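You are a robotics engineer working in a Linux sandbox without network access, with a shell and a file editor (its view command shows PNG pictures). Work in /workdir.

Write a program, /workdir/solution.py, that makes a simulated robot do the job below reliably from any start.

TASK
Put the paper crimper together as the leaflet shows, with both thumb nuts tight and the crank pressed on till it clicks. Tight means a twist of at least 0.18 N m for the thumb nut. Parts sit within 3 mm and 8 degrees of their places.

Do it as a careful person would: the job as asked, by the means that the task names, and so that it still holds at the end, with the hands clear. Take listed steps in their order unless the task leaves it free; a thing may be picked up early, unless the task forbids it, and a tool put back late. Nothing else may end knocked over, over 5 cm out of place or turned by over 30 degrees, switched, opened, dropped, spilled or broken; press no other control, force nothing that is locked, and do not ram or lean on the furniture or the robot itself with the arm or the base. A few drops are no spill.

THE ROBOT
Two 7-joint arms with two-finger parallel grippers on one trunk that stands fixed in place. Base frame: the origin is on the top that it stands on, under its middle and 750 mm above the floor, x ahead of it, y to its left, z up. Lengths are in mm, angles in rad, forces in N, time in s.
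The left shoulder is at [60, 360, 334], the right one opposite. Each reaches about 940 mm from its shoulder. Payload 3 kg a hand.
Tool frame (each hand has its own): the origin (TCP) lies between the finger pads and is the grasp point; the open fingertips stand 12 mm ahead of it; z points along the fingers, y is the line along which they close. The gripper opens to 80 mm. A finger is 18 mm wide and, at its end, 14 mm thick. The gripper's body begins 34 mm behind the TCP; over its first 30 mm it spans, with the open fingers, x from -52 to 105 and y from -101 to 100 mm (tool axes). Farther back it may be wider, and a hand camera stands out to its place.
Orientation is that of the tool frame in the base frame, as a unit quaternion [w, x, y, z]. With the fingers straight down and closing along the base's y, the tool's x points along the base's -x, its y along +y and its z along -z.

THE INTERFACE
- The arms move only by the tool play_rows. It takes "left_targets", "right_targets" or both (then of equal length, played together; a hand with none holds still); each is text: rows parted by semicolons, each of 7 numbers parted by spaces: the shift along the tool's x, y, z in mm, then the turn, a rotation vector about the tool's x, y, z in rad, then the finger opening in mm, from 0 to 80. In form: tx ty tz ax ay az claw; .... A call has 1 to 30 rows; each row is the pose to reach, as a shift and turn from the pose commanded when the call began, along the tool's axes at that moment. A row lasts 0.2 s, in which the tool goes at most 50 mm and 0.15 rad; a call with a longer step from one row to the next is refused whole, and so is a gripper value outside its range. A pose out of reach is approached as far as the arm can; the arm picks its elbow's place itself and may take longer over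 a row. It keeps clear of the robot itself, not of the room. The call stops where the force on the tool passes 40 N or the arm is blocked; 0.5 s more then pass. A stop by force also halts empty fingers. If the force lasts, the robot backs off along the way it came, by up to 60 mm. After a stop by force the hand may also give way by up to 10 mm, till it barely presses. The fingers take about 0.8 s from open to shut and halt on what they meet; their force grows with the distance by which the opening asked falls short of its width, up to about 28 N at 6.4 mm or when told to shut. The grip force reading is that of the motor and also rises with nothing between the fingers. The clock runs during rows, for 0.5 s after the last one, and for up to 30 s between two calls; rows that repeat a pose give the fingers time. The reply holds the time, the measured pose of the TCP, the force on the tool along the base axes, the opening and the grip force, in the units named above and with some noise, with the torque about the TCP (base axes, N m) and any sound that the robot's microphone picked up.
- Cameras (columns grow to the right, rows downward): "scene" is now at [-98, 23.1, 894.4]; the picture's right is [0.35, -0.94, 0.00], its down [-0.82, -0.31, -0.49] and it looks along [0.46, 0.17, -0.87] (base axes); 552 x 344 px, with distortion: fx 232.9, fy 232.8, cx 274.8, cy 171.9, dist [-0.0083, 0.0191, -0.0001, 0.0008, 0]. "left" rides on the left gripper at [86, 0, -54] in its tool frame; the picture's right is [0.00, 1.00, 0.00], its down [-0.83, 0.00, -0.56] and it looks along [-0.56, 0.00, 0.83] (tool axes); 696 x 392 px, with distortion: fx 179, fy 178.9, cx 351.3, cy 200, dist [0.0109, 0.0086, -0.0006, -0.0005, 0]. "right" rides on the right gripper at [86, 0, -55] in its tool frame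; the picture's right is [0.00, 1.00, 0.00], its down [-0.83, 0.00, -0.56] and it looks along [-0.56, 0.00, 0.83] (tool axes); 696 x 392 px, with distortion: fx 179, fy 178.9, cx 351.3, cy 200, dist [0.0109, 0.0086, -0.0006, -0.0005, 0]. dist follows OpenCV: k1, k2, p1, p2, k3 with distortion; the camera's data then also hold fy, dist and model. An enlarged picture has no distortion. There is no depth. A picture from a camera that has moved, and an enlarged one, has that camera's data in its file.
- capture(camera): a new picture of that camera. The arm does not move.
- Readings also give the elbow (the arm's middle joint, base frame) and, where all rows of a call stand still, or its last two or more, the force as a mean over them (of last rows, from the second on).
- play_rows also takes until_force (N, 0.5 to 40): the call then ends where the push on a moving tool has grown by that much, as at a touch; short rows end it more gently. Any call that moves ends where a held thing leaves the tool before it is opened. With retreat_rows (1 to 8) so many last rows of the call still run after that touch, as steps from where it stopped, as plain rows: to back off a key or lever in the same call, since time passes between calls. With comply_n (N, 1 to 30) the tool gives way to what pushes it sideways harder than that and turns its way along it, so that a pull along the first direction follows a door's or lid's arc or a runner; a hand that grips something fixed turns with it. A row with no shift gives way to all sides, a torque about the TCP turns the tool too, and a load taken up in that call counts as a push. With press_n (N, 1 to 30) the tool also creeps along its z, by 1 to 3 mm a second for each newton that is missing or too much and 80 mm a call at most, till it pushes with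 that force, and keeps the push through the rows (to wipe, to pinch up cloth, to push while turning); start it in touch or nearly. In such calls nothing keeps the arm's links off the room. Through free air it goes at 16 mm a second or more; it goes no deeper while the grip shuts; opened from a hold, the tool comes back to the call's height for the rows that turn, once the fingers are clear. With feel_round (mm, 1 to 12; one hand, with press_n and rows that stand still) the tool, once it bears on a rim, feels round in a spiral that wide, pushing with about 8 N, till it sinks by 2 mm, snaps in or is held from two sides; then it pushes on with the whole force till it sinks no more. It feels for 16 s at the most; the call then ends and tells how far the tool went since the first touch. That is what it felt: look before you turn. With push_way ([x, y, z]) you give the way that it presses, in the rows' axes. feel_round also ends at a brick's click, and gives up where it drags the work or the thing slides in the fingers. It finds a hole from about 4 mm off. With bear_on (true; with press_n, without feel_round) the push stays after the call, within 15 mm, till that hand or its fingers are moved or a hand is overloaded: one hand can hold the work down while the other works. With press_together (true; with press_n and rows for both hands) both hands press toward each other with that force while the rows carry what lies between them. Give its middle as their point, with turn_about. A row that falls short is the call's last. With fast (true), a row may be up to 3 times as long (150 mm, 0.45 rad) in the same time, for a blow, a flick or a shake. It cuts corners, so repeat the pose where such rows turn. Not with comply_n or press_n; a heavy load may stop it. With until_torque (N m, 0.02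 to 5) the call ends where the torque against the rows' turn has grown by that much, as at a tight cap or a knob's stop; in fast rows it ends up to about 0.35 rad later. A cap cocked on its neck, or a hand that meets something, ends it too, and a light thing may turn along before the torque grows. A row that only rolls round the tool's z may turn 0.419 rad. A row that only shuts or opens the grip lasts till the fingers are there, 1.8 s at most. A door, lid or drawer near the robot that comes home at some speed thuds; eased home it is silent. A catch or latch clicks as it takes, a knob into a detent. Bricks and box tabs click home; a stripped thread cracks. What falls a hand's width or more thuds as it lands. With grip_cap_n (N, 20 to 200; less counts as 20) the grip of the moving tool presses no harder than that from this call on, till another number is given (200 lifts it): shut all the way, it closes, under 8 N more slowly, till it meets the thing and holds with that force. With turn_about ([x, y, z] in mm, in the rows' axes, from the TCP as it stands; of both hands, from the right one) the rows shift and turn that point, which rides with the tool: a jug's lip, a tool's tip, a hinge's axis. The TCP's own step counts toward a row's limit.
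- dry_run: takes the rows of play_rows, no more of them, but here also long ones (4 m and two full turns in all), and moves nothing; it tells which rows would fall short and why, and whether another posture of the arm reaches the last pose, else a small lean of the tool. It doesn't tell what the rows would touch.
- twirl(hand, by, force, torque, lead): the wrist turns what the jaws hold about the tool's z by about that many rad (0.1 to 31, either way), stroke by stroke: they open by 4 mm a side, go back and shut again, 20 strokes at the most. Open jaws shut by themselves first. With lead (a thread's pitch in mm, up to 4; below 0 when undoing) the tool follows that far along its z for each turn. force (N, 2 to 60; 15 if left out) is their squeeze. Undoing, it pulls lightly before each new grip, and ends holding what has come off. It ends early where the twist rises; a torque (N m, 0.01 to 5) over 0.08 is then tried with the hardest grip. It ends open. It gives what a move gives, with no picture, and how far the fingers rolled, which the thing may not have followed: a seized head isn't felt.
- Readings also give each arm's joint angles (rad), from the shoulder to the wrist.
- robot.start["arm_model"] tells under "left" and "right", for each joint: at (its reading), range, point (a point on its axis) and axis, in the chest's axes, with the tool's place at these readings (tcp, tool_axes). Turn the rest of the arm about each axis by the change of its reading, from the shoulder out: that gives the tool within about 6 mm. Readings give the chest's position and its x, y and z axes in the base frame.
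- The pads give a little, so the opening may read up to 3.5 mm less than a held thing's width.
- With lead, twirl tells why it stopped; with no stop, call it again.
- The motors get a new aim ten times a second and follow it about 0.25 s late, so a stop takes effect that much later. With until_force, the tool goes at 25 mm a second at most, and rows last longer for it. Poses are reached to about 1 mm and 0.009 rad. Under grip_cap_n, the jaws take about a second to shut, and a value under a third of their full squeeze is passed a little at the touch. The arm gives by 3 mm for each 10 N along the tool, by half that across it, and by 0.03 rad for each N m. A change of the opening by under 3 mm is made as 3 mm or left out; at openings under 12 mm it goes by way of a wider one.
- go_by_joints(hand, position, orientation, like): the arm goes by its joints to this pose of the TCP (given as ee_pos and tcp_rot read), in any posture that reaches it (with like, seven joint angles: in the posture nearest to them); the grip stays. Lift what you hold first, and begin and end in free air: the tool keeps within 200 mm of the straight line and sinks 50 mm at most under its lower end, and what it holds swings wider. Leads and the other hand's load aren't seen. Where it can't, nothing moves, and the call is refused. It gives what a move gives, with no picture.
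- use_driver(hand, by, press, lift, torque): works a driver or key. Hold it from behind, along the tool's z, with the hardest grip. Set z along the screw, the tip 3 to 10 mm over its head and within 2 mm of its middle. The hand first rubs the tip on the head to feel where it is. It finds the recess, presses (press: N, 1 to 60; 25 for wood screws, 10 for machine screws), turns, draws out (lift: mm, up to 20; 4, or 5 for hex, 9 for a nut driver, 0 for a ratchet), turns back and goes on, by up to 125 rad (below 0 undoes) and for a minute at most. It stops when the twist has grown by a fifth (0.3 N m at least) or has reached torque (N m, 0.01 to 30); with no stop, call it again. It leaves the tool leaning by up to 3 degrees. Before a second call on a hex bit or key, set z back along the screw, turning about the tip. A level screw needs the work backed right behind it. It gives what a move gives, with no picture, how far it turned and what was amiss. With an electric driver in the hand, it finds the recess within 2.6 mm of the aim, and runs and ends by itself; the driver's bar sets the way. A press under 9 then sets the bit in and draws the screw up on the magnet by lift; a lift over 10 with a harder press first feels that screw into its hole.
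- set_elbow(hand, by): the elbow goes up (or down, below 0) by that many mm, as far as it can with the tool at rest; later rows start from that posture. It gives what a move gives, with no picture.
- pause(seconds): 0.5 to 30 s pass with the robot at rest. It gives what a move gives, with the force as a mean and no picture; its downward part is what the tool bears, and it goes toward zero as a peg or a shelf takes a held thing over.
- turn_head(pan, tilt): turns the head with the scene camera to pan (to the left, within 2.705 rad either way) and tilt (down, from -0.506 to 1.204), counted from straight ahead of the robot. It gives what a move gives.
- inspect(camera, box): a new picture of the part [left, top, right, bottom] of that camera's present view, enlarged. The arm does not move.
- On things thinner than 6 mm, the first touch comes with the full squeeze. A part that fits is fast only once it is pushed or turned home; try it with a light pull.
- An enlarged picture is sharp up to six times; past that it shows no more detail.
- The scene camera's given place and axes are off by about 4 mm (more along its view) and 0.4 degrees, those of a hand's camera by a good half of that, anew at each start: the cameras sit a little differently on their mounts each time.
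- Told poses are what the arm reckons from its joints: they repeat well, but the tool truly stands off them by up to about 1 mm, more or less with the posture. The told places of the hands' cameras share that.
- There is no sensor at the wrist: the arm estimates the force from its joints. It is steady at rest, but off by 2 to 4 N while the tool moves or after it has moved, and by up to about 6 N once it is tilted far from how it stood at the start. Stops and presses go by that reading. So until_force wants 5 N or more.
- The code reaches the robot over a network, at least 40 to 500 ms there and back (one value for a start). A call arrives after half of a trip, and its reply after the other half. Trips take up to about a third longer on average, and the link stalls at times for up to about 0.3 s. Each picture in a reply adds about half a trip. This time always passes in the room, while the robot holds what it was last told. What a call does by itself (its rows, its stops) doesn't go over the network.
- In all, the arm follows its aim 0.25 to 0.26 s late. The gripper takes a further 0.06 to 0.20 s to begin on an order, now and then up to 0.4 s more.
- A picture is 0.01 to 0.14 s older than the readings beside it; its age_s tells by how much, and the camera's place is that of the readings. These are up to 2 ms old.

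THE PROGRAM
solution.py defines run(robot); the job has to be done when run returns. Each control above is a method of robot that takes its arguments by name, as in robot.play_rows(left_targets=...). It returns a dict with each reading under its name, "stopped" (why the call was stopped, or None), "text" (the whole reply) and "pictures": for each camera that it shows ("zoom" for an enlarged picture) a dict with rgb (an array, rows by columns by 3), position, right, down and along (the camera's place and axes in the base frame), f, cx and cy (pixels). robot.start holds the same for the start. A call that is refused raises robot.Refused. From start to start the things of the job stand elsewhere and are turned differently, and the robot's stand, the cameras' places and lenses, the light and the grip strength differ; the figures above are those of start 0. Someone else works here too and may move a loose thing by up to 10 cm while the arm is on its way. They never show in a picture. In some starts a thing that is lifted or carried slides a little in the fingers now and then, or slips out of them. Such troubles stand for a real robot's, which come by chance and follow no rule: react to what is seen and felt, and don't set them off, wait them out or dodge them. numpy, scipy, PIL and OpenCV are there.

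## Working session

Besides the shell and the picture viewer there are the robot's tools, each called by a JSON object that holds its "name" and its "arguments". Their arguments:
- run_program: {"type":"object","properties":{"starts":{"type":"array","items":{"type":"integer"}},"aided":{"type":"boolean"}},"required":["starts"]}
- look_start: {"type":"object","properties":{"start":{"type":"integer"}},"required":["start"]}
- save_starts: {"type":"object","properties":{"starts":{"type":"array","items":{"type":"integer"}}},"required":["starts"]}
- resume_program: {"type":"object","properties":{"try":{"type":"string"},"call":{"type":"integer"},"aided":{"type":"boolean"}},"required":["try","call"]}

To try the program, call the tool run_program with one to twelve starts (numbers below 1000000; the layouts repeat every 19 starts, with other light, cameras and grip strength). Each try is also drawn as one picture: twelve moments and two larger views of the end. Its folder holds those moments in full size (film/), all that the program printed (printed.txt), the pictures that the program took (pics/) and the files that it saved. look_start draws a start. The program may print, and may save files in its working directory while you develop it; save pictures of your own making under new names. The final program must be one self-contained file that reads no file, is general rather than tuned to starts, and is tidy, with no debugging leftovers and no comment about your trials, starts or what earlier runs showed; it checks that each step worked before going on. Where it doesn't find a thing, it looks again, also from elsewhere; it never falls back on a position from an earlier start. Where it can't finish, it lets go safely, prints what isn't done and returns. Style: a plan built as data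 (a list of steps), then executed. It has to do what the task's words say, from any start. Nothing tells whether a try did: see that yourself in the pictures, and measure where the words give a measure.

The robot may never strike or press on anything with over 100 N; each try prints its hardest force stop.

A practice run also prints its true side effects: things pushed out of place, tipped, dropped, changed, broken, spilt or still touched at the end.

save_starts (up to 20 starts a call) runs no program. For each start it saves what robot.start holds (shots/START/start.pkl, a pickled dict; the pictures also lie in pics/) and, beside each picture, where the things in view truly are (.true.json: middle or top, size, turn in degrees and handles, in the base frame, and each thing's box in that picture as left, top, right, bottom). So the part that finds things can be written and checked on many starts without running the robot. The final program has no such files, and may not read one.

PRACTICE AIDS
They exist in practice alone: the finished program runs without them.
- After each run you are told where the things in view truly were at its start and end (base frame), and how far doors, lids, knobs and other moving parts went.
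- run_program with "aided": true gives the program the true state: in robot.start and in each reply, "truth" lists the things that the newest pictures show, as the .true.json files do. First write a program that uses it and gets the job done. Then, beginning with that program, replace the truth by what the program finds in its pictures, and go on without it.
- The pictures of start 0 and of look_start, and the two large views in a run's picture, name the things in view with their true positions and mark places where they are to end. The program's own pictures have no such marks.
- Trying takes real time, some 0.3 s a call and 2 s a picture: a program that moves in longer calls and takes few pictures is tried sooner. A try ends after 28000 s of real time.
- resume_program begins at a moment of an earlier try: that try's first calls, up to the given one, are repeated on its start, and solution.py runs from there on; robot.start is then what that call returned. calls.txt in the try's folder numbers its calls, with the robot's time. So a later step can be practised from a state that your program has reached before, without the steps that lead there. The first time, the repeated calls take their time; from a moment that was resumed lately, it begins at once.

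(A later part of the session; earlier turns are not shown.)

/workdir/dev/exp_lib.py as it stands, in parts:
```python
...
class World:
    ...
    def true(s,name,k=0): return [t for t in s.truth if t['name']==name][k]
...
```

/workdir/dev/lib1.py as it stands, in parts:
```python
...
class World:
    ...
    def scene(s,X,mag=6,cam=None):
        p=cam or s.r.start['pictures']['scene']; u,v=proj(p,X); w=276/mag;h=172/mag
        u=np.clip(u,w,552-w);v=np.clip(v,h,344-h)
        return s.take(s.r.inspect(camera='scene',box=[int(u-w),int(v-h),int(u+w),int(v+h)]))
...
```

```bash
cd /workdir; ls; ls src dev runs; cat src/10_geometry.py src/20_shapes.py
```

```text
dev
pics
runs
shots
solution.py
src
start0
dev:
all0.png
all1.png
exp1.py
exp_lib.py
eyes.pkl
kin.py
lib0.py
lib1.py
m1.png
m2.png
measure.py
measure2.py
measure3.py
measure4.py
measure5.py
mont.py
show.py
t1.py
vis0.py

runs:
002_start1
003_start1
004_start1
005_start2
006_start2
007_start16
007_start8
007_start9
008_start7

src:
10_geometry.py
20_shapes.py
30_vision.py
50_arm.py
import cv2
import numpy as np
from numpy.linalg import inv, norm
from scipy.spatial.transform import Rotation

UP = np.array([0.0, 0.0, 1.0])


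# ---------------------------------------------------------------- poses (4 x 4, mm)

def pose(position=(0, 0, 0), rotation=np.eye(3)):
    T = np.eye(4)
    T[:3, :3], T[:3, 3] = rotation, position
    return T


def shift(x=0.0, y=0.0, z=0.0):
    return pose((x, y, z))


def turn(axis, degrees):
    return pose(rotation=Rotation.from_euler(axis, degrees, degrees=True).as_matrix())


def twist(v):
    return pose(v[:3], Rotation.from_rotvec(v[3:]).as_matrix())


def untwist(T):
    return np.r_[T[:3, 3], Rotation.from_matrix(T[:3, :3]).as_rotvec()]


def carry(T, points):
    return np.asarray(points, float) @ T[:3, :3].T + T[:3, 3]


def heading(T):
    """Direction of the x axis seen from above, in degrees."""
    return np.degrees(np.arctan2(T[1, 0], T[0, 0]))


def lean(T):
    """Angle of the z axis from the vertical, in degrees."""
    return np.degrees(np.arccos(np.clip(T[2, 2], -1, 1)))


def wrap(angle, period=360.0):
    return (angle + period / 2) % period - period / 2


def downward(position, yaw, pitch=0.0):
    """Tool pose with the fingers down; a positive pitch raises the hand's camera."""
    return pose(position) @ turn('z', yaw) @ turn('y', 180 + pitch)


# ---------------------------------------------------------------- shapes of the things

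def ring(x, y, z, radius, count=32):
    """Outline samples: rows of a point and the tangent there."""
    a = np.arange(count) * 2 * np.pi / count
    c, s, o = np.cos(a), np.sin(a), np.zeros(count)
    return np.c_[x + radius * c, y + radius * s, z + o, -s, c, o]


def line(a, b, count, spare=0.08):
    a, b = np.array(a, float), np.array(b, float)
    along = np.linspace(spare, 1 - spare, count)[:, None]
    return np.c_[a + along * (b - a), np.tile((b - a) / norm(b - a), (count, 1))]


def polygon(corners, z, count, spare=0.08):
    return np.vstack([line([*a, z], [*b, z], count, spare)
                      for a, b in zip(corners, np.roll(corners, -1, 0))])


def rectangle(x0, x1, y0, y1, z, count):
    return polygon(np.array([[x0, y0], [x1, y0], [x1, y1], [x0, y1]]), z, count)


def span(a, b, pitch):
    return np.linspace(a, b, int(np.ceil(abs(b - a) / pitch)) + 1)


class Shape:
    """A rigid thing: its visible edges, and its bulk as upright rods and boxes.

    A rod is (x, y, radius, foot, top), a box (x0, x1, y0, y1, z0, z1).
    The sides of the rods in `smooth` show as straight edges.
    """

    def __init__(self, edges, rods=(), boxes=(), smooth=()):
        self.edges = np.vstack(edges)
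        self.rods, self.boxes, self.smooth = list(rods), list(boxes), list(smooth)
        skin = [self.edges[:, :3]]
        for x, y, radius, foot, top in self.rods:
            skin += [ring(x, y, z, radius, int(radius * 1.5) + 4)[:, :3] for z in span(foot, top, 7)]
        for x0, x1, y0, y1, z0, z1 in self.boxes:
            count = int(max(x1 - x0, y1 - y0) / 6) + 2
            skin += [rectangle(x0, x1, y0, y1, z, count)[:, :3] for z in (z0, z1)]
            skin.append([(x, y, z1) for x in span(x0, x1, 13) for y in span(y0, y1, 13)])
        self.skin = np.vstack(skin)
        self.middle = (self.skin.min(0) + self.skin.max(0)) / 2

    def outline(self, eye):
        rows = [self.edges]
        for x, y, radius, foot, top in self.smooth:
            bearing = np.arctan2(eye[1] - y, eye[0] - x)
            half = np.arccos(min(radius / np.hypot(eye[0] - x, eye[1] - y), 1))
            for a in (bearing - half, bearing + half):
                at = x + radius * np.cos(a), y + radius * np.sin(a)
                rows.append(line([*at, foot], [*at, top], min(int((top - foot) / 2) + 2, 14)))
        return np.vstack(rows)

    def hides(self, eye, points, grow):
        """Which points lie behind the bulk, grown by so many mm, seen from the eye."""
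        ray = points - eye
        ray[np.abs(ray) < 1e-9] = 1e-9
        hidden = np.zeros(len(points), bool)
        for x, y, radius, foot, top in self.rods:
            off = eye[:2] - (x, y)
            a, b = (ray[:, :2] ** 2).sum(1), ray[:, :2] @ off
            root = np.sqrt(np.maximum(b * b - a * (off @ off - (radius + grow) ** 2), 0))
            ends = (np.array([[foot - grow], [top + grow]]) - eye[2]) / ray[:, 2]
            enter = np.maximum((-b - root) / a, ends.min(0))
            leave = np.minimum((-b + root) / a, ends.max(0))
            hidden |= (enter < leave) & (enter < 1) & (leave > 0)
        for box in self.boxes:
            low = (np.array(box[0::2]) - grow - eye) / ray
            high = (np.array(box[1::2]) + grow - eye) / ray
            enter, leave = np.minimum(low, high).max(1), np.maximum(low, high).min(1)
            hidden |= (enter < leave) & (enter < 1) & (leave > 0)
        return hidden


TEETH = 14
TOOTH = 360 / TEETH
PLATE_TOP, PIN_TOP, POST_TOP = 15.5, 35.0, 75.0
PIN_X, POST_X = 21.3, 65.0


def base_shape():
    """The x axis points from the white pin to the pink one."""
    edges = [rectangle(-82.1, 82.1, -42.2, 42.2, PLATE_TOP - 0.1, 16),
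             rectangle(-82.4, 82.4, -42.4, 42.4, 0.6, 16)]
    rods = []
    for side in (-1, 1):
        edges += [ring(side * PIN_X, 0, PLATE_TOP + 0.05, 16.75, 48),
                  ring(side * PIN_X, 0, PLATE_TOP + 0.6, 8, 20),
                  ring(side * PIN_X, 0, PIN_TOP, 3, 16), ring(side * POST_X, 0, POST_TOP, 3, 20)]
        rods += [(side * PIN_X, 0, 4, PLATE_TOP + 1, PIN_TOP - 1),
                 (side * POST_X, 0, 4, PLATE_TOP + 1, POST_TOP - 1)]
    return Shape(edges, rods, [(-82.1, 82.1, -42.2, 42.2, 0.6, PLATE_TOP - 0.1)], rods)


def roller_shape(height):
    """A tooth points along x."""
    corners = np.array([(r * np.cos(a + w / r), r * np.sin(a + w / r))
                        for a in np.radians(TOOTH * np.arange(TEETH))
                        for r, w in ((17.4, -2.7), (24, -1.05), (24, 1.05), (17.4, 2.7))])
    shaft = (0, 0, 4, 37, height - 1)
    edges = [polygon(corners, 36, 2, 0.3), polygon(corners, 0, 2, 0.3), ring(0, 0, height, 2.8, 16)]
    return Shape(edges, [(0, 0, 22.5, 0.5, 35), (0, 0, 17.4, 0, 36), shaft], smooth=[shaft])


def sleeve_shape():
    body = (0, 0, 9, 0.8, 38.2)
    edges = [ring(0, 0, 0.8, 9), ring(0, 0, 38.2, 9), ring(0, 0, 0.6, 4.45, 20),
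             ring(0, 0, 38.4, 4.45, 20)]
    return Shape(edges, [body], smooth=[body])


def bridge_shape():
    edges = [rectangle(-77.8, 77.8, -13.9, 13.9, z, 14) for z in (0.1, 7.9)]
    edges += [ring(x, 0, z, 4.7, 20) for x in (-POST_X, -PIN_X, PIN_X, POST_X) for z in (0.1, 7.9)]
    return Shape(edges, boxes=[(-77.8, 77.8, -13.9, 13.9, 0.1, 7.9)])


def nut_shape():
    wheel, boss = (0, 0, 13.9, 5.3, 13.8), (0, 0, 8, 0.2, 5.3)
    edges = [ring(0, 0, 13.8, 13.9, 48), ring(0, 0, 5.3, 13.9, 48), ring(0, 0, 0.2, 8, 24),
             ring(0, 0, 13.8, 4.3, 20), ring(0, 0, 0.2, 4.3, 20)]
    return Shape(edges, [wheel, boss], smooth=[wheel])


def crank_shape():
    """The hub stands on the origin, the arm runs along x to the knob."""
    hub, knob = (0, 0, 9, 0.5, 25.3), (35.2, 0, 8, 32, 46)
    edges = [ring(0, 0, 0.3, 8.8), ring(0, 0, 14, 9), ring(0, 0, 25.7, 8.6),
             ring(35.2, 0, 47.6, 7.1)]
    for z in (18.7, 25.2):
        edges += [line([10, y, z], [41.5, y, z], 10) for y in (-5.3, 5.3)]
        edges.append(line([41.9, -5, z], [41.9, 5, z], 3))
    return Shape(edges, [hub, knob, (35.2, 0, 5, 25.5, 32), (35.2, 0, 7.1, 46, 47.6)],
                 [(0, 41.9, -5.3, 5.3, 18.7, 25.2)], [hub, knob])


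def board_shape(pegs, blocks):
    edges = [rectangle(-90, 90, -100, 100, 5.8, 24)]
    edges += [ring(x, y, top, radius, 12) for x, y, radius, _, top in pegs]
    edges += [rectangle(*block[:4], block[5], 2) for block in blocks]
    return Shape(edges, pegs, [(-90, 90, -100, 100, 0, 5.8)] + blocks, pegs)


def finger_shape(opening):
    """The fingers and the gripper's body in the tool frame; the edges are those of the pads."""
    edges, boxes = [], [(-22, 22, -101, 101, -100, -34)]
    for side in (-1, 1):
        inner, outer = side * (opening / 2 + 1.5), side * (opening / 2 + 9.75)
        edges += [line([x, inner, z], [x, outer, z], 8, 0.15)
                  for x, z in ((8.85, PAD_BACK), (-8.85, PAD_BACK), (8.7, PAD_BACK + 15.5))]
        edges.append(line([8.85, outer, PAD_BACK], [8.7, outer, PAD_BACK + 15.5], 12))
        for near, far, z0, z1 in ((0, 14, PAD_BACK, 12), (8, 21, -16, PAD_BACK), (14, 28, -34, -14)):
            ys = sorted(side * (opening / 2 + y) for y in (near, far))
            boxes.append((-8.7, 8.7, *ys, z0, z1))
    return Shape(edges, boxes=boxes)


PAD_BACK = -5.0
SHAPES = {
    'base': base_shape(),
    'idler roller': roller_shape(48.2),
    'drive roller': roller_shape(63.2),
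    'sleeve': sleeve_shape(),
    'bridge': bridge_shape(),
    'thumb nut': nut_shape(),
    'crank': crank_shape(),
    'roller board': board_shape(
        [(x, -50.5, 3.4, 6, 21) for x in (-48, 48)],
        [(x - 4, x + 4, y, y + 7, 6, 22) for x in (-40, 40) for y in (23, 60)]),
    'fittings board': board_shape(
        [(-50, -70, 3.2, 6, 22), (35, -70, 3.2, 6, 22), (-50, -3, 2.9, 6, 15),
         (35, -3, 2.9, 6, 15), (-35, 65, 3, 6, 18)], [(-5, 3, 59, 71, 6, 24)]),
}
```

```bash
cd /workdir; cat src/30_vision.py src/50_arm.py
```

```text
# ---------------------------------------------------------------- fitting shapes to pictures

class View:
    """An undistorted picture and the pose of its camera (x right, y down, z along)."""

    def __init__(self, picture, mount_error):
        axes = np.c_[picture['right'], picture['down'], picture['along']]
        self.told = pose(picture['position'], Rotation.from_matrix(axes).as_matrix())
        self.pose = self.told @ mount_error
        self.f, self.centre = picture['f'], np.array([picture['cx'], picture['cy']])
        self.rgb = picture['rgb']
        self.size = np.array(self.rgb.shape[1::-1])
        lab = cv2.cvtColor(self.rgb.astype(np.float32) / 255, cv2.COLOR_RGB2Lab)
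        self.lab = cv2.GaussianBlur(lab, (0, 0), 0.9) * np.float32([1, 1.3, 1.3])
        self.screens = []

    def project(self, points):
        d = (points - self.pose[:3, 3]) @ self.pose[:3, :3]
        return self.f * d[..., :2] / np.maximum(d[..., 2:], 1) + self.centre

    def holds(self, pixels):
        return ((pixels > 3) & (pixels < self.size - 4)).all(-1)

    def seen(self, shape, T, around=()):
        """The outline points of a shape that show in the picture, their pixels and normals."""
        eye = self.pose[:3, 3]
        own = carry(inv(T), eye)
        rows = shape.outline(own)
        rows = rows[~shape.hides(own, rows[:, :3], -0.15)]
        points = carry(T, rows[:, :3])
        pixels = self.project(points)
        shown = self.holds(pixels)
        for other, place in [*around, *self.screens]:
            if other.edges is not shape.edges or not np.allclose(place, T):
                back = inv(place)
                shown &= ~other.hides(carry(back, eye), carry(back, points), 0.6)
        along = self.project(points + 0.05 * rows[:, 3:] @ T[:3, :3].T) - pixels
        normals = along[:, ::-1] * [-1, 1] / np.maximum(norm(along, axis=1), 1e-9)[:, None]
        return points[shown], pixels[shown], normals[shown]

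    def nearest_edges(self, pixels, normals, reach):
        """Signed distance in pixels along each normal to the likeliest edge, and its contrast."""
        steps = np.arange(-np.ceil(reach) - 2, np.ceil(reach) + 3)
        rungs = pixels[:, None] + steps[:, None] * normals[:, None]
        aside = normals[:, None, ::-1] * [1, -1]
        profile = sum(sample(self.lab, rungs + k * aside) for k in (-1.2, 0, 1.2)) / 3
        slope = norm(profile[:, 2:] - profile[:, :-2], axis=2) / 2
        before, at, after = slope[:, :-2], slope[:, 1:-1], slope[:, 2:]
        merit = (at >= before) * (at >= after) * np.sqrt(at) * np.exp(-(steps[2:-2] / reach) ** 2)
        best = np.arange(len(pixels)), merit.argmax(1)
        a, b, c = before[best], at[best], after[best]
        found = merit[best] > 0
        fine = found * 0.5 * (a - c) / np.minimum(a - 2 * b + c, -1e-6)
        return steps[2:-2][best[1]] + fine, b * found

    def misfit(self, shape, T, around, reach):
        """For each outline point: its place, its pull in mm, the pull's direction and weight."""
        points, pixels, normals = self.seen(shape, T, around)
        if not len(points):
            return points, np.zeros(0), points, np.zeros(0)
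        scale = self.f / ((points - self.pose[:3, 3]) @ self.pose[:3, 2])
        reach = max(reach, 1.5 / scale.mean())
        off, contrast = self.nearest_edges(pixels, normals, min(reach * scale.mean(), 60))
        ways = np.c_[normals, -(normals * (pixels - self.centre)).sum(1) / self.f]
        pull = off / scale
        weight = np.clip((contrast - 0.6) / 1.6, 0, 1) / (1 + (2.5 * pull / reach) ** 2)
        return points, pull, ways @ self.pose[:3, :3].T, weight


def sample(image, pixels):
    pixels = pixels.astype(np.float32)
    return cv2.remap(image, pixels[..., 0], pixels[..., 1], cv2.INTER_LINEAR,
                     borderMode=cv2.BORDER_REPLICATE)


def lever(points, ways, frame):
    """How far each point moves along its way for a small twist of the frame."""
    R = frame[:3, :3]
    return np.c_[ways @ R, np.cross(points - frame[:3, 3], ways) @ R]


def fit(views, shape, T, slack, around=(), reach=3.0, axes=np.eye(3)):
    """Pulls the shape's outline onto the edges in the views.

    `slack` tells how far T may be off: along the axes in mm, then about them in degrees.
    """
    stiffness = (0.6 / (np.array(slack) * [1, 1, 1, *np.radians([1, 1, 1])])) ** 2
    frame = pose(carry(T, shape.middle), axes)
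    start, moved = inv(frame) @ T, np.zeros(6)
    for reach in np.geomspace(reach, 0.5, 8):
        A, b = np.diag(stiffness), -stiffness * moved
        for view in views:
            points, pull, ways, weight = view.misfit(shape, T, around, reach)
            J = lever(points, ways, frame @ pose(moved[:3]))
            A, b = A + J.T @ (J * weight[:, None]), b + J.T @ (weight * pull)
        step = np.linalg.solve(A, b)
        moved = untwist(pose(moved[:3] + step[:3], (twist(step) @ twist(moved))[:3, :3]))
        T = frame @ twist(moved) @ start
    return T


def support(views, shape, T, around=()):
    """The share of the shape's outline that lies on edges in the views."""
    weights = [view.misfit(shape, T, around, 0.9)[3] for view in views]
    return sum(w.sum() for w in weights) / max(sum(len(w) for w in weights), 25)


def fit_mount(base_views, base, around, finger_views):
    """How a hand's camera truly sits, from views of the base and of the hand's own pads."""
    error = np.eye(4)
    stiffness = np.r_[1e-3, 1e-3, 0.3, 2e3, 2e3, 1e-3, [0.1] * 3, [2e4] * 3]
    for reach in np.geomspace(4, 0.5, 12):
        A, b = np.diag(stiffness), np.zeros(12)
        b[6:] = -stiffness[6:] * untwist(error)
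        subjects = [(view, SHAPES['base'], base, around, 1) for view in base_views]
        subjects += [(view, *view.screens[0], (), 0) for view in finger_views]
        for view, shape, T, others, loose in subjects:
            view.pose = view.told @ error
            points, pull, ways, weight = view.misfit(shape, T, others, reach)
            J = np.c_[loose * lever(points, ways, base), -lever(points, ways, view.pose)]
            A, b = A + J.T @ (J * weight[:, None]), b + J.T @ (weight * pull)
        step = np.linalg.solve(A, b)
        base, error = base @ twist(step[:6]), error @ twist(step[6:])
    for view in [*base_views, *finger_views]:
        view.pose = view.told @ error
    return error, base


# ---------------------------------------------------------------- the arms

class Chain:
    """Kinematics of one arm, for many postures at once."""

    def __init__(self, start, side):
        model = start['arm_model'][side]
        chest = pose(start['chest position'], np.array(start['chest axes']).T)
        self.at = np.array(model['at'])
        self.low, self.high = np.array(model['range']).T
        self.points = carry(chest, model['point'])
        axes = np.array(model['axis']) @ chest[:3, :3].T
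        self.axes = axes / norm(axes, axis=1)[:, None]
        self.skews = np.array([np.cross(np.eye(3), axis) for axis in self.axes])
        tool = Rotation.from_matrix(np.array(model['tool_axes']).T).as_matrix()
        self.tool = chest @ pose(model['tcp'], tool)

    def forward(self, q):
        """Tool poses, and a point on each joint's axis and that axis."""
        T = np.tile(np.eye(4), (len(q), 1, 1))
        points, axes = np.empty((2, len(q), 7, 3))
        for i, skew in enumerate(self.skews):
            R = T[:, :3, :3]
            points[:, i], axes[:, i] = R @ self.points[i] + T[:, :3, 3], R @ self.axes[i]
            angle = (q[:, i] - self.at[i])[:, None, None]
            R = R @ (np.eye(3) + np.sin(angle) * skew + (1 - np.cos(angle)) * (skew @ skew))
            T[:, :3, :3], T[:, :3, 3] = R, points[:, i] - R @ self.points[i]
        return T @ self.tool, points, axes

    def solve(self, goals, q, rounds=45):
        """Postures near q that reach the goals, and their room to the joints' ends (or -1)."""
        middle, half = (self.low + self.high) / 2, (self.high - self.low) / 2
        for left in range(rounds, 0, -1):
            T, points, axes = self.forward(q)
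            turns = Rotation.from_matrix(goals[:, :3, :3] @ T[:, :3, :3].transpose(0, 2, 1))
            error = np.c_[(goals - T)[:, :3, 3] / 300, turns.as_rotvec()]
            Jt = np.concatenate([np.cross(axes, T[:, None, :3, 3] - points) / 300, axes], 2)
            J = Jt.transpose(0, 2, 1)
            u = (q - middle) / half
            ease = -0.25 * (left > 6) * (u ** 5 + u * [0, 0, 0.5, 0, 0, 0, 0])
            rest = error[..., None] - J @ ease[..., None]
            step = ease + (Jt @ np.linalg.solve(J @ Jt + 1e-3 * np.eye(6), rest))[..., 0]
            step *= 0.4 / np.maximum(np.abs(step).max(1, keepdims=True), 0.4)
            q = np.clip(q + step, self.low, self.high)
        room = np.minimum(q - self.low, self.high - q).min(1)
        return q, np.where(np.abs(error).max(1) < 0.004, room, -1.0)
```

```bash
cd /workdir; cat dev/exp_lib.py dev/exp1.py
```

```text
import pickle, time
np.set_printoptions(precision=2,suppress=True,linewidth=220)
CAMERA = pose([86,0,-54.5],Rotation.from_matrix(np.c_[[0,1,0],[-.8267,0,-.5626],[-.5626,0,.8267]]).as_matrix())
class World:
    def __init__(s,robot):
        s.r=robot; s.last=robot.start; s.truth=[]; s.log=[]; s.take(robot.start)
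    def take(s,rep):
        if 'left_ee_pos' in rep: s.last=rep
        if rep.get('truth'): s.truth=rep['truth']
        return rep
    def true(s,name,k=0): return [t for t in s.truth if t['name']==name][k]
    def tell(s,*names):
        print('   TRUE',[(t['name'],t['centre'],t.get('yaw'),t.get('tilt'),t.get('now')) for t in s.truth if any(n in t['name'] for n in names)])
class Arm:
    def __init__(s,W,side):
        s.W=W;s.r=W.r;s.side=side;s.w=80;s.chain=Chain(W.r.start,side);s.eye=np.eye(4); s.verbose=False
        s.lens=W.r.start['pictures'][side]
    def rd(s,k): return s.W.last[s.side+'_'+k]
    @property
    def T(s):
        q=s.rd('tcp_rot'); return pose(s.rd('ee_pos'),Rotation.from_quat([*q[1:],q[0]]).as_matrix())
    def rep(s,what,G=None,force=False):
        l=s.W.last
        notes=[x for x in l['text'].split('\n') if not x.startswith(('left_','right_','chest','clock','head','left joints','right joints'))]
        if s.verbose or force or notes or l['stopped']:
            e='' if G is None else 'err %s %s'%(s.T[:3,3]-G[:3,3],np.degrees(untwist(s.T@inv(G))[3:]))
            print(s.side[0],what,s.T[:3,3],e,'F',s.rd('ft_force'),'T',s.rd('torque'),'w',s.rd('width'),s.rd('gripper_force'),'t',l['clock'],l['stopped'] or '',notes or '')
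    def rows(s,rows,**kw):
        return s.W.take(s.r.play_rows(**{s.side+'_targets':';'.join(' '.join('%.4f'%v for v in r) for r in rows)},**kw))
    def move(s,G=None,w=None,step=45,hold=0,say=False,**kw):
        G=s.T if G is None else G
        s.w=s.w if w is None else w
        while True:
            v=untwist(inv(s.T)@G)
            n=max(1,int(np.ceil(max(norm(v[:3])/step,norm(v[3:])/0.14)))); m=min(n,30-hold)
            rows=[np.r_[v*k/n,s.w] for k in range(1,m+1)]; rows+=[rows[-1]]*hold
            l=s.rows(rows,**kw); s.rep('move',G,say)
            if l['stopped'] or m==n or 'out of reach' in l['text']: return l
    def grip(s,w,**kw):
        s.w=w; s.rows([np.r_[np.zeros(6),w]]*2,**kw); s.rep('grip',None,True)
    def ik(s,G):
        sg=-1 if s.side=='left' else 1
        az=np.arctan2(G[1,3]+sg*360,G[0,3]-60)*sg
        seeds=np.array([[az,0,0,2.2,a,1,b] for a in (0,-1.5,1.5) for b in(-2.6,-.8,1)])
        q,m=s.chain.solve(np.tile(G,(9,1,1)),seeds)
        b=(np.minimum(m,.5)-.05*np.abs(q[:,2])-.03*np.abs(q[:,4])).argmax()
        return q[b],m[b]
    def go(s,G=None,q=None):
        if q is None: q,m=s.ik(G)
        if G is None: G=s.chain.forward(np.array([q],float))[0][0]
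        x=Rotation.from_matrix(G[:3,:3]).as_quat()
        s.W.take(s.r.go_by_joints(hand=s.side,position=G[:3,3].tolist(),orientation=[float(v) for v in (x[3],*x[:3])],like=[float(v) for v in q]))
        s.rep('go',G)
    def look(s,X,margin=6,tag=''):
        d=carry(inv(s.T@CAMERA),X); uv=s.lens['f']*d[:,:2]/np.maximum(d[:,2:],10)+[s.lens['cx'],s.lens['cy']]
        m=margin*s.lens['f']/d[:,2].mean(); lo,hi=uv.min(0)-m,uv.max(0)+m
        size=np.array([696,392]); h=size/2*np.clip(((hi-lo)/size).max(),1/6,1); c=np.clip((lo+hi)/2,h,size-h)
        r=s.W.take(s.r.inspect(camera=s.side,box=[int(round(v)) for v in (*(c-h),*(c+h))]))
        z=r['pictures']['zoom']; v=View(z,s.eye); v.screens=[(finger_shape(s.rd('width')),s.T)]
        s.W.log.append(dict(z,tag=tag,side=s.side,tool=s.T,width=s.rd('width'),eye=s.eye,truth=r.get('truth')))
        return v
def show(T): return '%s lean %.2f yaw %.2f'%(T[:3,3],lean(T),heading(T))
def draw(view,items,around=()):
    img=view.rgb.copy()
    for (shape,T),col in zip(items,[(0,255,0),(0,255,255),(255,0,255),(255,255,0)]*9):
        for u in view.seen(shape,T,around)[1]: cv2.circle(img,tuple(int(round(v*16)) for v in u),12,col,-1,cv2.LINE_AA,4)
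    return img
_n=[0]
def save(name,view,items,around=()):
    _n[0]+=1; cv2.imwrite('o%03d_%s.png'%(_n[0],name.replace(' ','_')),draw(view,items,around)[:,:,::-1])
def truepose(t,shape):
    return pose(t['centre'])@turn('z',t['yaw'])@pose(-shape.middle*[0,0,1])
def calibrate(a,B,around=(),extra=False):
    y0=heading(B)%180-(180 if a.side=='left' else 0); sg=1 if a.side=='right' else -1
    vs=[]
    for dy,pitch in ((0,0),(-90*sg,0),(-150*sg,0))+(((-90*sg,35),(-90*sg,-15)) if extra else ()):
        G=downward(B[:3,3]+[0,0,25],y0+dy,pitch)@shift(z=-100)
        a.move(G,w=70); vs.append(a.look(carry(B,SHAPES['base'].skin),4,'base'))
    fv=[a.look(carry(a.T,finger_shape(70).edges[:,:3]),6,'pads')]
    a.eye,B=fit_mount(vs[:3],B,around,fv)
    print('eye',a.side,untwist(a.eye)*[1,1,1,100,100,100],'base',show(B),'support',[round(support([v],SHAPES['base'],B),2) for v in vs[:3]],support(fv,*fv[0].screens[0]))
    for v in vs:
        v.pose=v.told@a.eye; print('   single',show(fit([v],SHAPES['base'],B,[3,3,3,2,2,2])))
    save('pads',fv[0],[fv[0].screens[0]])
    return B
def run(robot):
    try: main(robot)
    finally: pickle.dump(WW[0].log,open('log.pkl','wb'))
WW=[]
def main(robot):
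    W=World(robot); WW.append(W); L=Arm(W,'left');R=Arm(W,'right')
    for a in (L,R): a.move(pose([*a.T[:2,3],345],a.T[:3,:3]))
    L.go(q=[-1.2,-.6,0,2.42,0,1.32,0]); R.go(q=[-.3,-.6,0,2.42,0,1.32,0])
    W.take(robot.capture(camera='scene')); TR=W.truth
    def tr(n,k=0): return [t for t in TR if t['name']==n][k]
    B=truepose(tr('crimper base'),SHAPES['base']); B[2,3]=0
    R.go(downward(B[:3,3]+[0,0,250],heading(B)%180))
    B=calibrate(R,B,extra=True)
    yb=heading(B)%180
    # touch the table
    R.move(downward([230,60,60],yb),w=30); R.move(downward([230,60,18],yb),say=True)
    R.move(downward([230,60,8],yb),step=.5,until_force=5,say=True); R.move(shift(z=.01)@R.T,hold=3,say=True)
    for k in range(3): R.move(shift(z=1)@R.T,hold=2,say=True)
    R.move(downward([230,60,120],yb))
    placed=[]
    for name,px,yaw in(('idler roller',-PIN_X,70),('drive roller',PIN_X,70)):
        S=SHAPES[name]; P=truepose(tr(name),S)
        R.move(downward(P[:3,3]+[0,0,115],yaw+50),w=64); v1=R.look(carry(P,S.skin),10,name)
        R.move(downward(P[:3,3]+[0,0,115],yaw)); v2=R.look(carry(P,S.skin),10,name)
        P=fit([v1,v2],S,P,[5,5,5,10,10,10]); print(name,show(P),support([v1,v2],S,P))
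        yaw=heading(P)+90+TOOTH/2; yaw=70+wrap(yaw-70,TOOTH)
        R.move(downward(P[:3,3]+[0,0,50],yaw)); G=downward(P[:3,3]+[0,0,34],yaw); R.move(G,say=True); R.move(G,say=True)
        R.grip(0); H=inv(R.T)@P
        R.move(shift(z=100)@G,say=True)
        seat=B@shift(px,0,PLATE_TOP+.6)
        R.move(downward(seat[:3,3]+[0,0,110],yb),say=True)
        v=R.look(carry(R.T@H,S.skin),6,'held'); P2=fit([v],S,R.T@H,[3,3,3,5,5,5]); H2=inv(R.T)@P2
        print('held',untwist(inv(H)@H2)*[1,1,1,57,57,57],'in tool',H[:3,3],H2[:3,3],support([v],S,P2)); save('held',v,[(S,P2)])
        vb=R.look(carry(B,SHAPES['base'].skin),4,'base'); B=fit([vb],SHAPES['base'],B,[3,3,1,.5,.5,2],placed+[(S,P2)]); print('base',show(B))
        save('base',vb,[(SHAPES['base'],B)],placed+[(S,P2)])
        seat=B@shift(px,0,PLATE_TOP+.6)
        yawp=heading(downward([0,0,0],yb)@H2)
        if placed:
            ph=heading(placed[0][1])-heading(B); want=heading(B)+TOOTH/2-ph
            yawp+=wrap(want-yawp,TOOTH)
        def tool(h,dx=0): return pose(seat[:3,3]+[dx,0,h])@turn('z',yawp)@inv(H2)
        if not placed:
            for dx in (2.0,1.4,0.8):
                R.move(tool(22,dx)); R.move(tool(22,dx),say=True); print('dx',dx)
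                R.move(tool(12,dx),step=1,until_force=6,say=True)
                R.move(shift(z=8)@R.T)
                vb=R.look(carry(B,SHAPES['base'].skin),4,'base'); B=fit([vb],SHAPES['base'],B,[3,3,1,.5,.5,2],placed+[(S,R.T@H2)]); print('base',show(B))
                seat=B@shift(px,0,PLATE_TOP+.6)
        else:
            R.move(tool(39)); R.move(tool(39),say=True); R.move(tool(30),step=1.5,until_force=6,say=True)
        R.move(tool(22)); R.move(tool(22),say=True)
        R.move(tool(12),step=1.5,until_force=6,say=True)
        R.move(tool(-2),step=1.5,until_force=6,say=True)
        print('   at height',(R.T@H2)[2,3]-seat[2,3]); P=R.T@H2
        R.grip(60); R.move(shift(z=70)@R.T)
        v=R.look(carry(P,S.skin),10,name); P=fit([v],S,P,[2,2,2,3,3,10]); print('placed',show(inv(B)@P),support([v],S,P)); W.tell('base','roller')
        placed.append((S,P))
    # push the base sideways
    G=downward(carry(B,[0,-62,17]),yb); R.move(shift(z=100)@G,w=0); R.move(G,hold=3,say=True)
    for k in range(5): R.move(pose(B[:3,1]*2.5)@R.T,hold=3,step=1,say=True)
    R.move(shift(z=100)@G); R.look(carry(B,SHAPES['base'].skin),4,'base'); W.tell('base')
```

```bash
cd /workdir; cat > dev/lay.py <<'E'
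import json,glob,sys
for s in map(int,sys.argv[1:]):
    t=json.load(open(glob.glob(f'shots/{s}/pics/*scene.true.json')[0]))
    t=t if isinstance(t,list) else t.get('things',t)
    print(s,[(x['name'][:7],x['centre'],x.get('yaw'),x.get('tilt')) for x in t if any(k in x['name'] for k in('crimper','roller','sleeve','bridge','nut','crank','board'))])
E
python3 dev/lay.py 0 3 4 7; ls shots/0 shots/0/pics; head -c 1500 shots/0/pics/*scene.true.json
```

```text
0 [('crimper', [254.0, 84.0, 38.0], -89.0, 0), ('drive r', [179.0, 261.0, 38.0], -5.0, 0), ('spacer ', [224.0, -71.0, 26.0], -101.0, 0), ('spacer ', [212.0, -29.0, 26.0], 135.0, 0), ('bridge ', [310.0, 295.0, 22.0], -90.0, 0), ('thumb n', [281.0, -192.0, 13.0], 120.0, 0), ('thumb n', [332.0, -41.0, 13.0], 94.0, 0), ('crank', [275.0, -92.0, 15.0], -111.0, 90)]
3 [('crimper', [345.0, 36.0, 38.0], -78.0, 0), ('idler r', [263.0, 320.0, 30.0], -156.0, 0), ('drive r', [220.0, 226.0, 38.0], 73.0, 0), ('spacer ', [221.0, -230.0, 26.0], -132.0, 0), ('spacer ', [352.0, -78.0, 26.0], 5.0, 0), ('bridge ', [360.0, 245.0, 22.0], -90.0, 0), ('thumb n', [402.0, -222.0, 13.0], 50.0, 0), ('thumb n', [236.0, -99.0, 13.0], 10.0, 0), ('crank', [364.0, -132.0, 15.0], 94.0, 90), ('crimper', [542.0, 74.0, 133.0], -87.0, 0)]
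4 [('crimper', [304.0, 32.0, 38.0], -92.0, 0), ('idler r', [230.0, 265.0, 30.0], 146.0, 0), ('drive r', [251.0, 166.0, 38.0], -84.0, 0), ('spacer ', [336.0, -244.0, 26.0], 3.0, 0), ('spacer ', [355.0, -99.0, 26.0], -11.0, 0), ('bridge ', [360.0, 245.0, 22.0], -90.0, 0), ('thumb n', [216.0, -157.0, 13.0], 156.0, 0), ('thumb n', [276.0, -250.0, 13.0], -19.0, 0), ('crank', [406.0, -224.0, 12.0], 45.0, 90), ('crimper', [539.0, 44.0, 133.0], -93.0, 0)]
7 [('crimper', [304.0, 35.0, 38.0], -91.0, 0), ('idler r', [241.0, 324.0, 30.0], -54.0, 0), ('drive r', [300.0, 205.0, 38.0], -18.0, 0), ('spacer ', [230.0, -248.0, 26.0], 65.0, 0), ('spacer ', [239.0, -187.0, 26.0], 26.0, 0), ('bridge ', [360.0, 245.0, 22.0], -90.0, 0), ('thumb n', [385.0, -124.0, 13.0], 171.0, 0), ('thumb n', [277.0, -131.0, 13.0], 4.0, 0), ('crank', [383.0, -235.0, 14.0], -46.0, 92), ('crimper', [542.0, 88.0, 133.0], -94.0, 0)]
shots/0:
pics
start.pkl

shots/0/pics:
000_left.json
000_left.png
000_left.true.json
000_right.json
000_right.png
000_right.true.json
000_scene.json
000_scene.png
000_scene.true.json
{"time_s": 0.0, "things": [{"name": "crimper base", "centre": [254.0, 84.0, 38.0], "size": [165.0, 85.0, 75.0], "yaw": -89.0, "tilt": 0, "foot_top_z": [0.0, 75.0], "box": [267, 187, 312, 219]}, {"name": "drive roller", "centre": [179.0, 261.0, 38.0], "size": [47.0, 46.0, 63.0], "yaw": -5.0, "tilt": 0, "foot_top_z": [6.0, 69.0], "box": [235, 195, 247, 210]}, {"name": "spacer sleeve", "centre": [224.0, -71.0, 26.0], "size": [18.0, 18.0, 39.0], "yaw": -101.0, "tilt": 0, "foot_top_z": [6.0, 45.0], "box": [322, 218, 329, 225]}, {"name": "spacer sleeve", "centre": [212.0, -29.0, 26.0], "size": [18.0, 18.0, 39.0], "yaw": 135.0, "tilt": 0, "foot_top_z": [6.0, 45.0], "box": [311, 217, 317, 224]}, {"name": "bridge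 plate", "centre": [310.0, 295.0, 22.0], "size": [156.0, 28.0, 8.0], "yaw": -90.0, "tilt": 0, "foot_top_z": [18.0, 26.0], "box": [229, 165, 265, 182]}, {"name": "thumb nut", "centre": [281.0, -192.0, 13.0], "size": [28.0, 28.0, 14.0], "yaw": 120.0, "tilt": 0, "foot_top_z": [6.0, 20.0], "box": [355, 216, 363, 223]}, {"name": "thumb nut", "centre": [332.0, -41.0, 13.0], "size": [28.0, 28.0, 14.0], "yaw": 94.0, "tilt": 0, "foot_top_z": [6.0, 20.0], "box": [321, 192, 329, 199]}, {"name": "crank", "centre": [275.0, -92.0, 15.0], "size": [52.0, 18.0, 48.0], "yaw": -111.0, "tilt": 90, "foot_top_z": [5.0, 24.0], "box": [328, 204, 340, 221]}, {"name": "glue nozzle", "centre": [480.0, -345.0, 169.0], "moves": "turns", "axis": [0.0, 0.0, 1.0], "pivot": [480.0, -345.0, 158.0], "now": 120.
```

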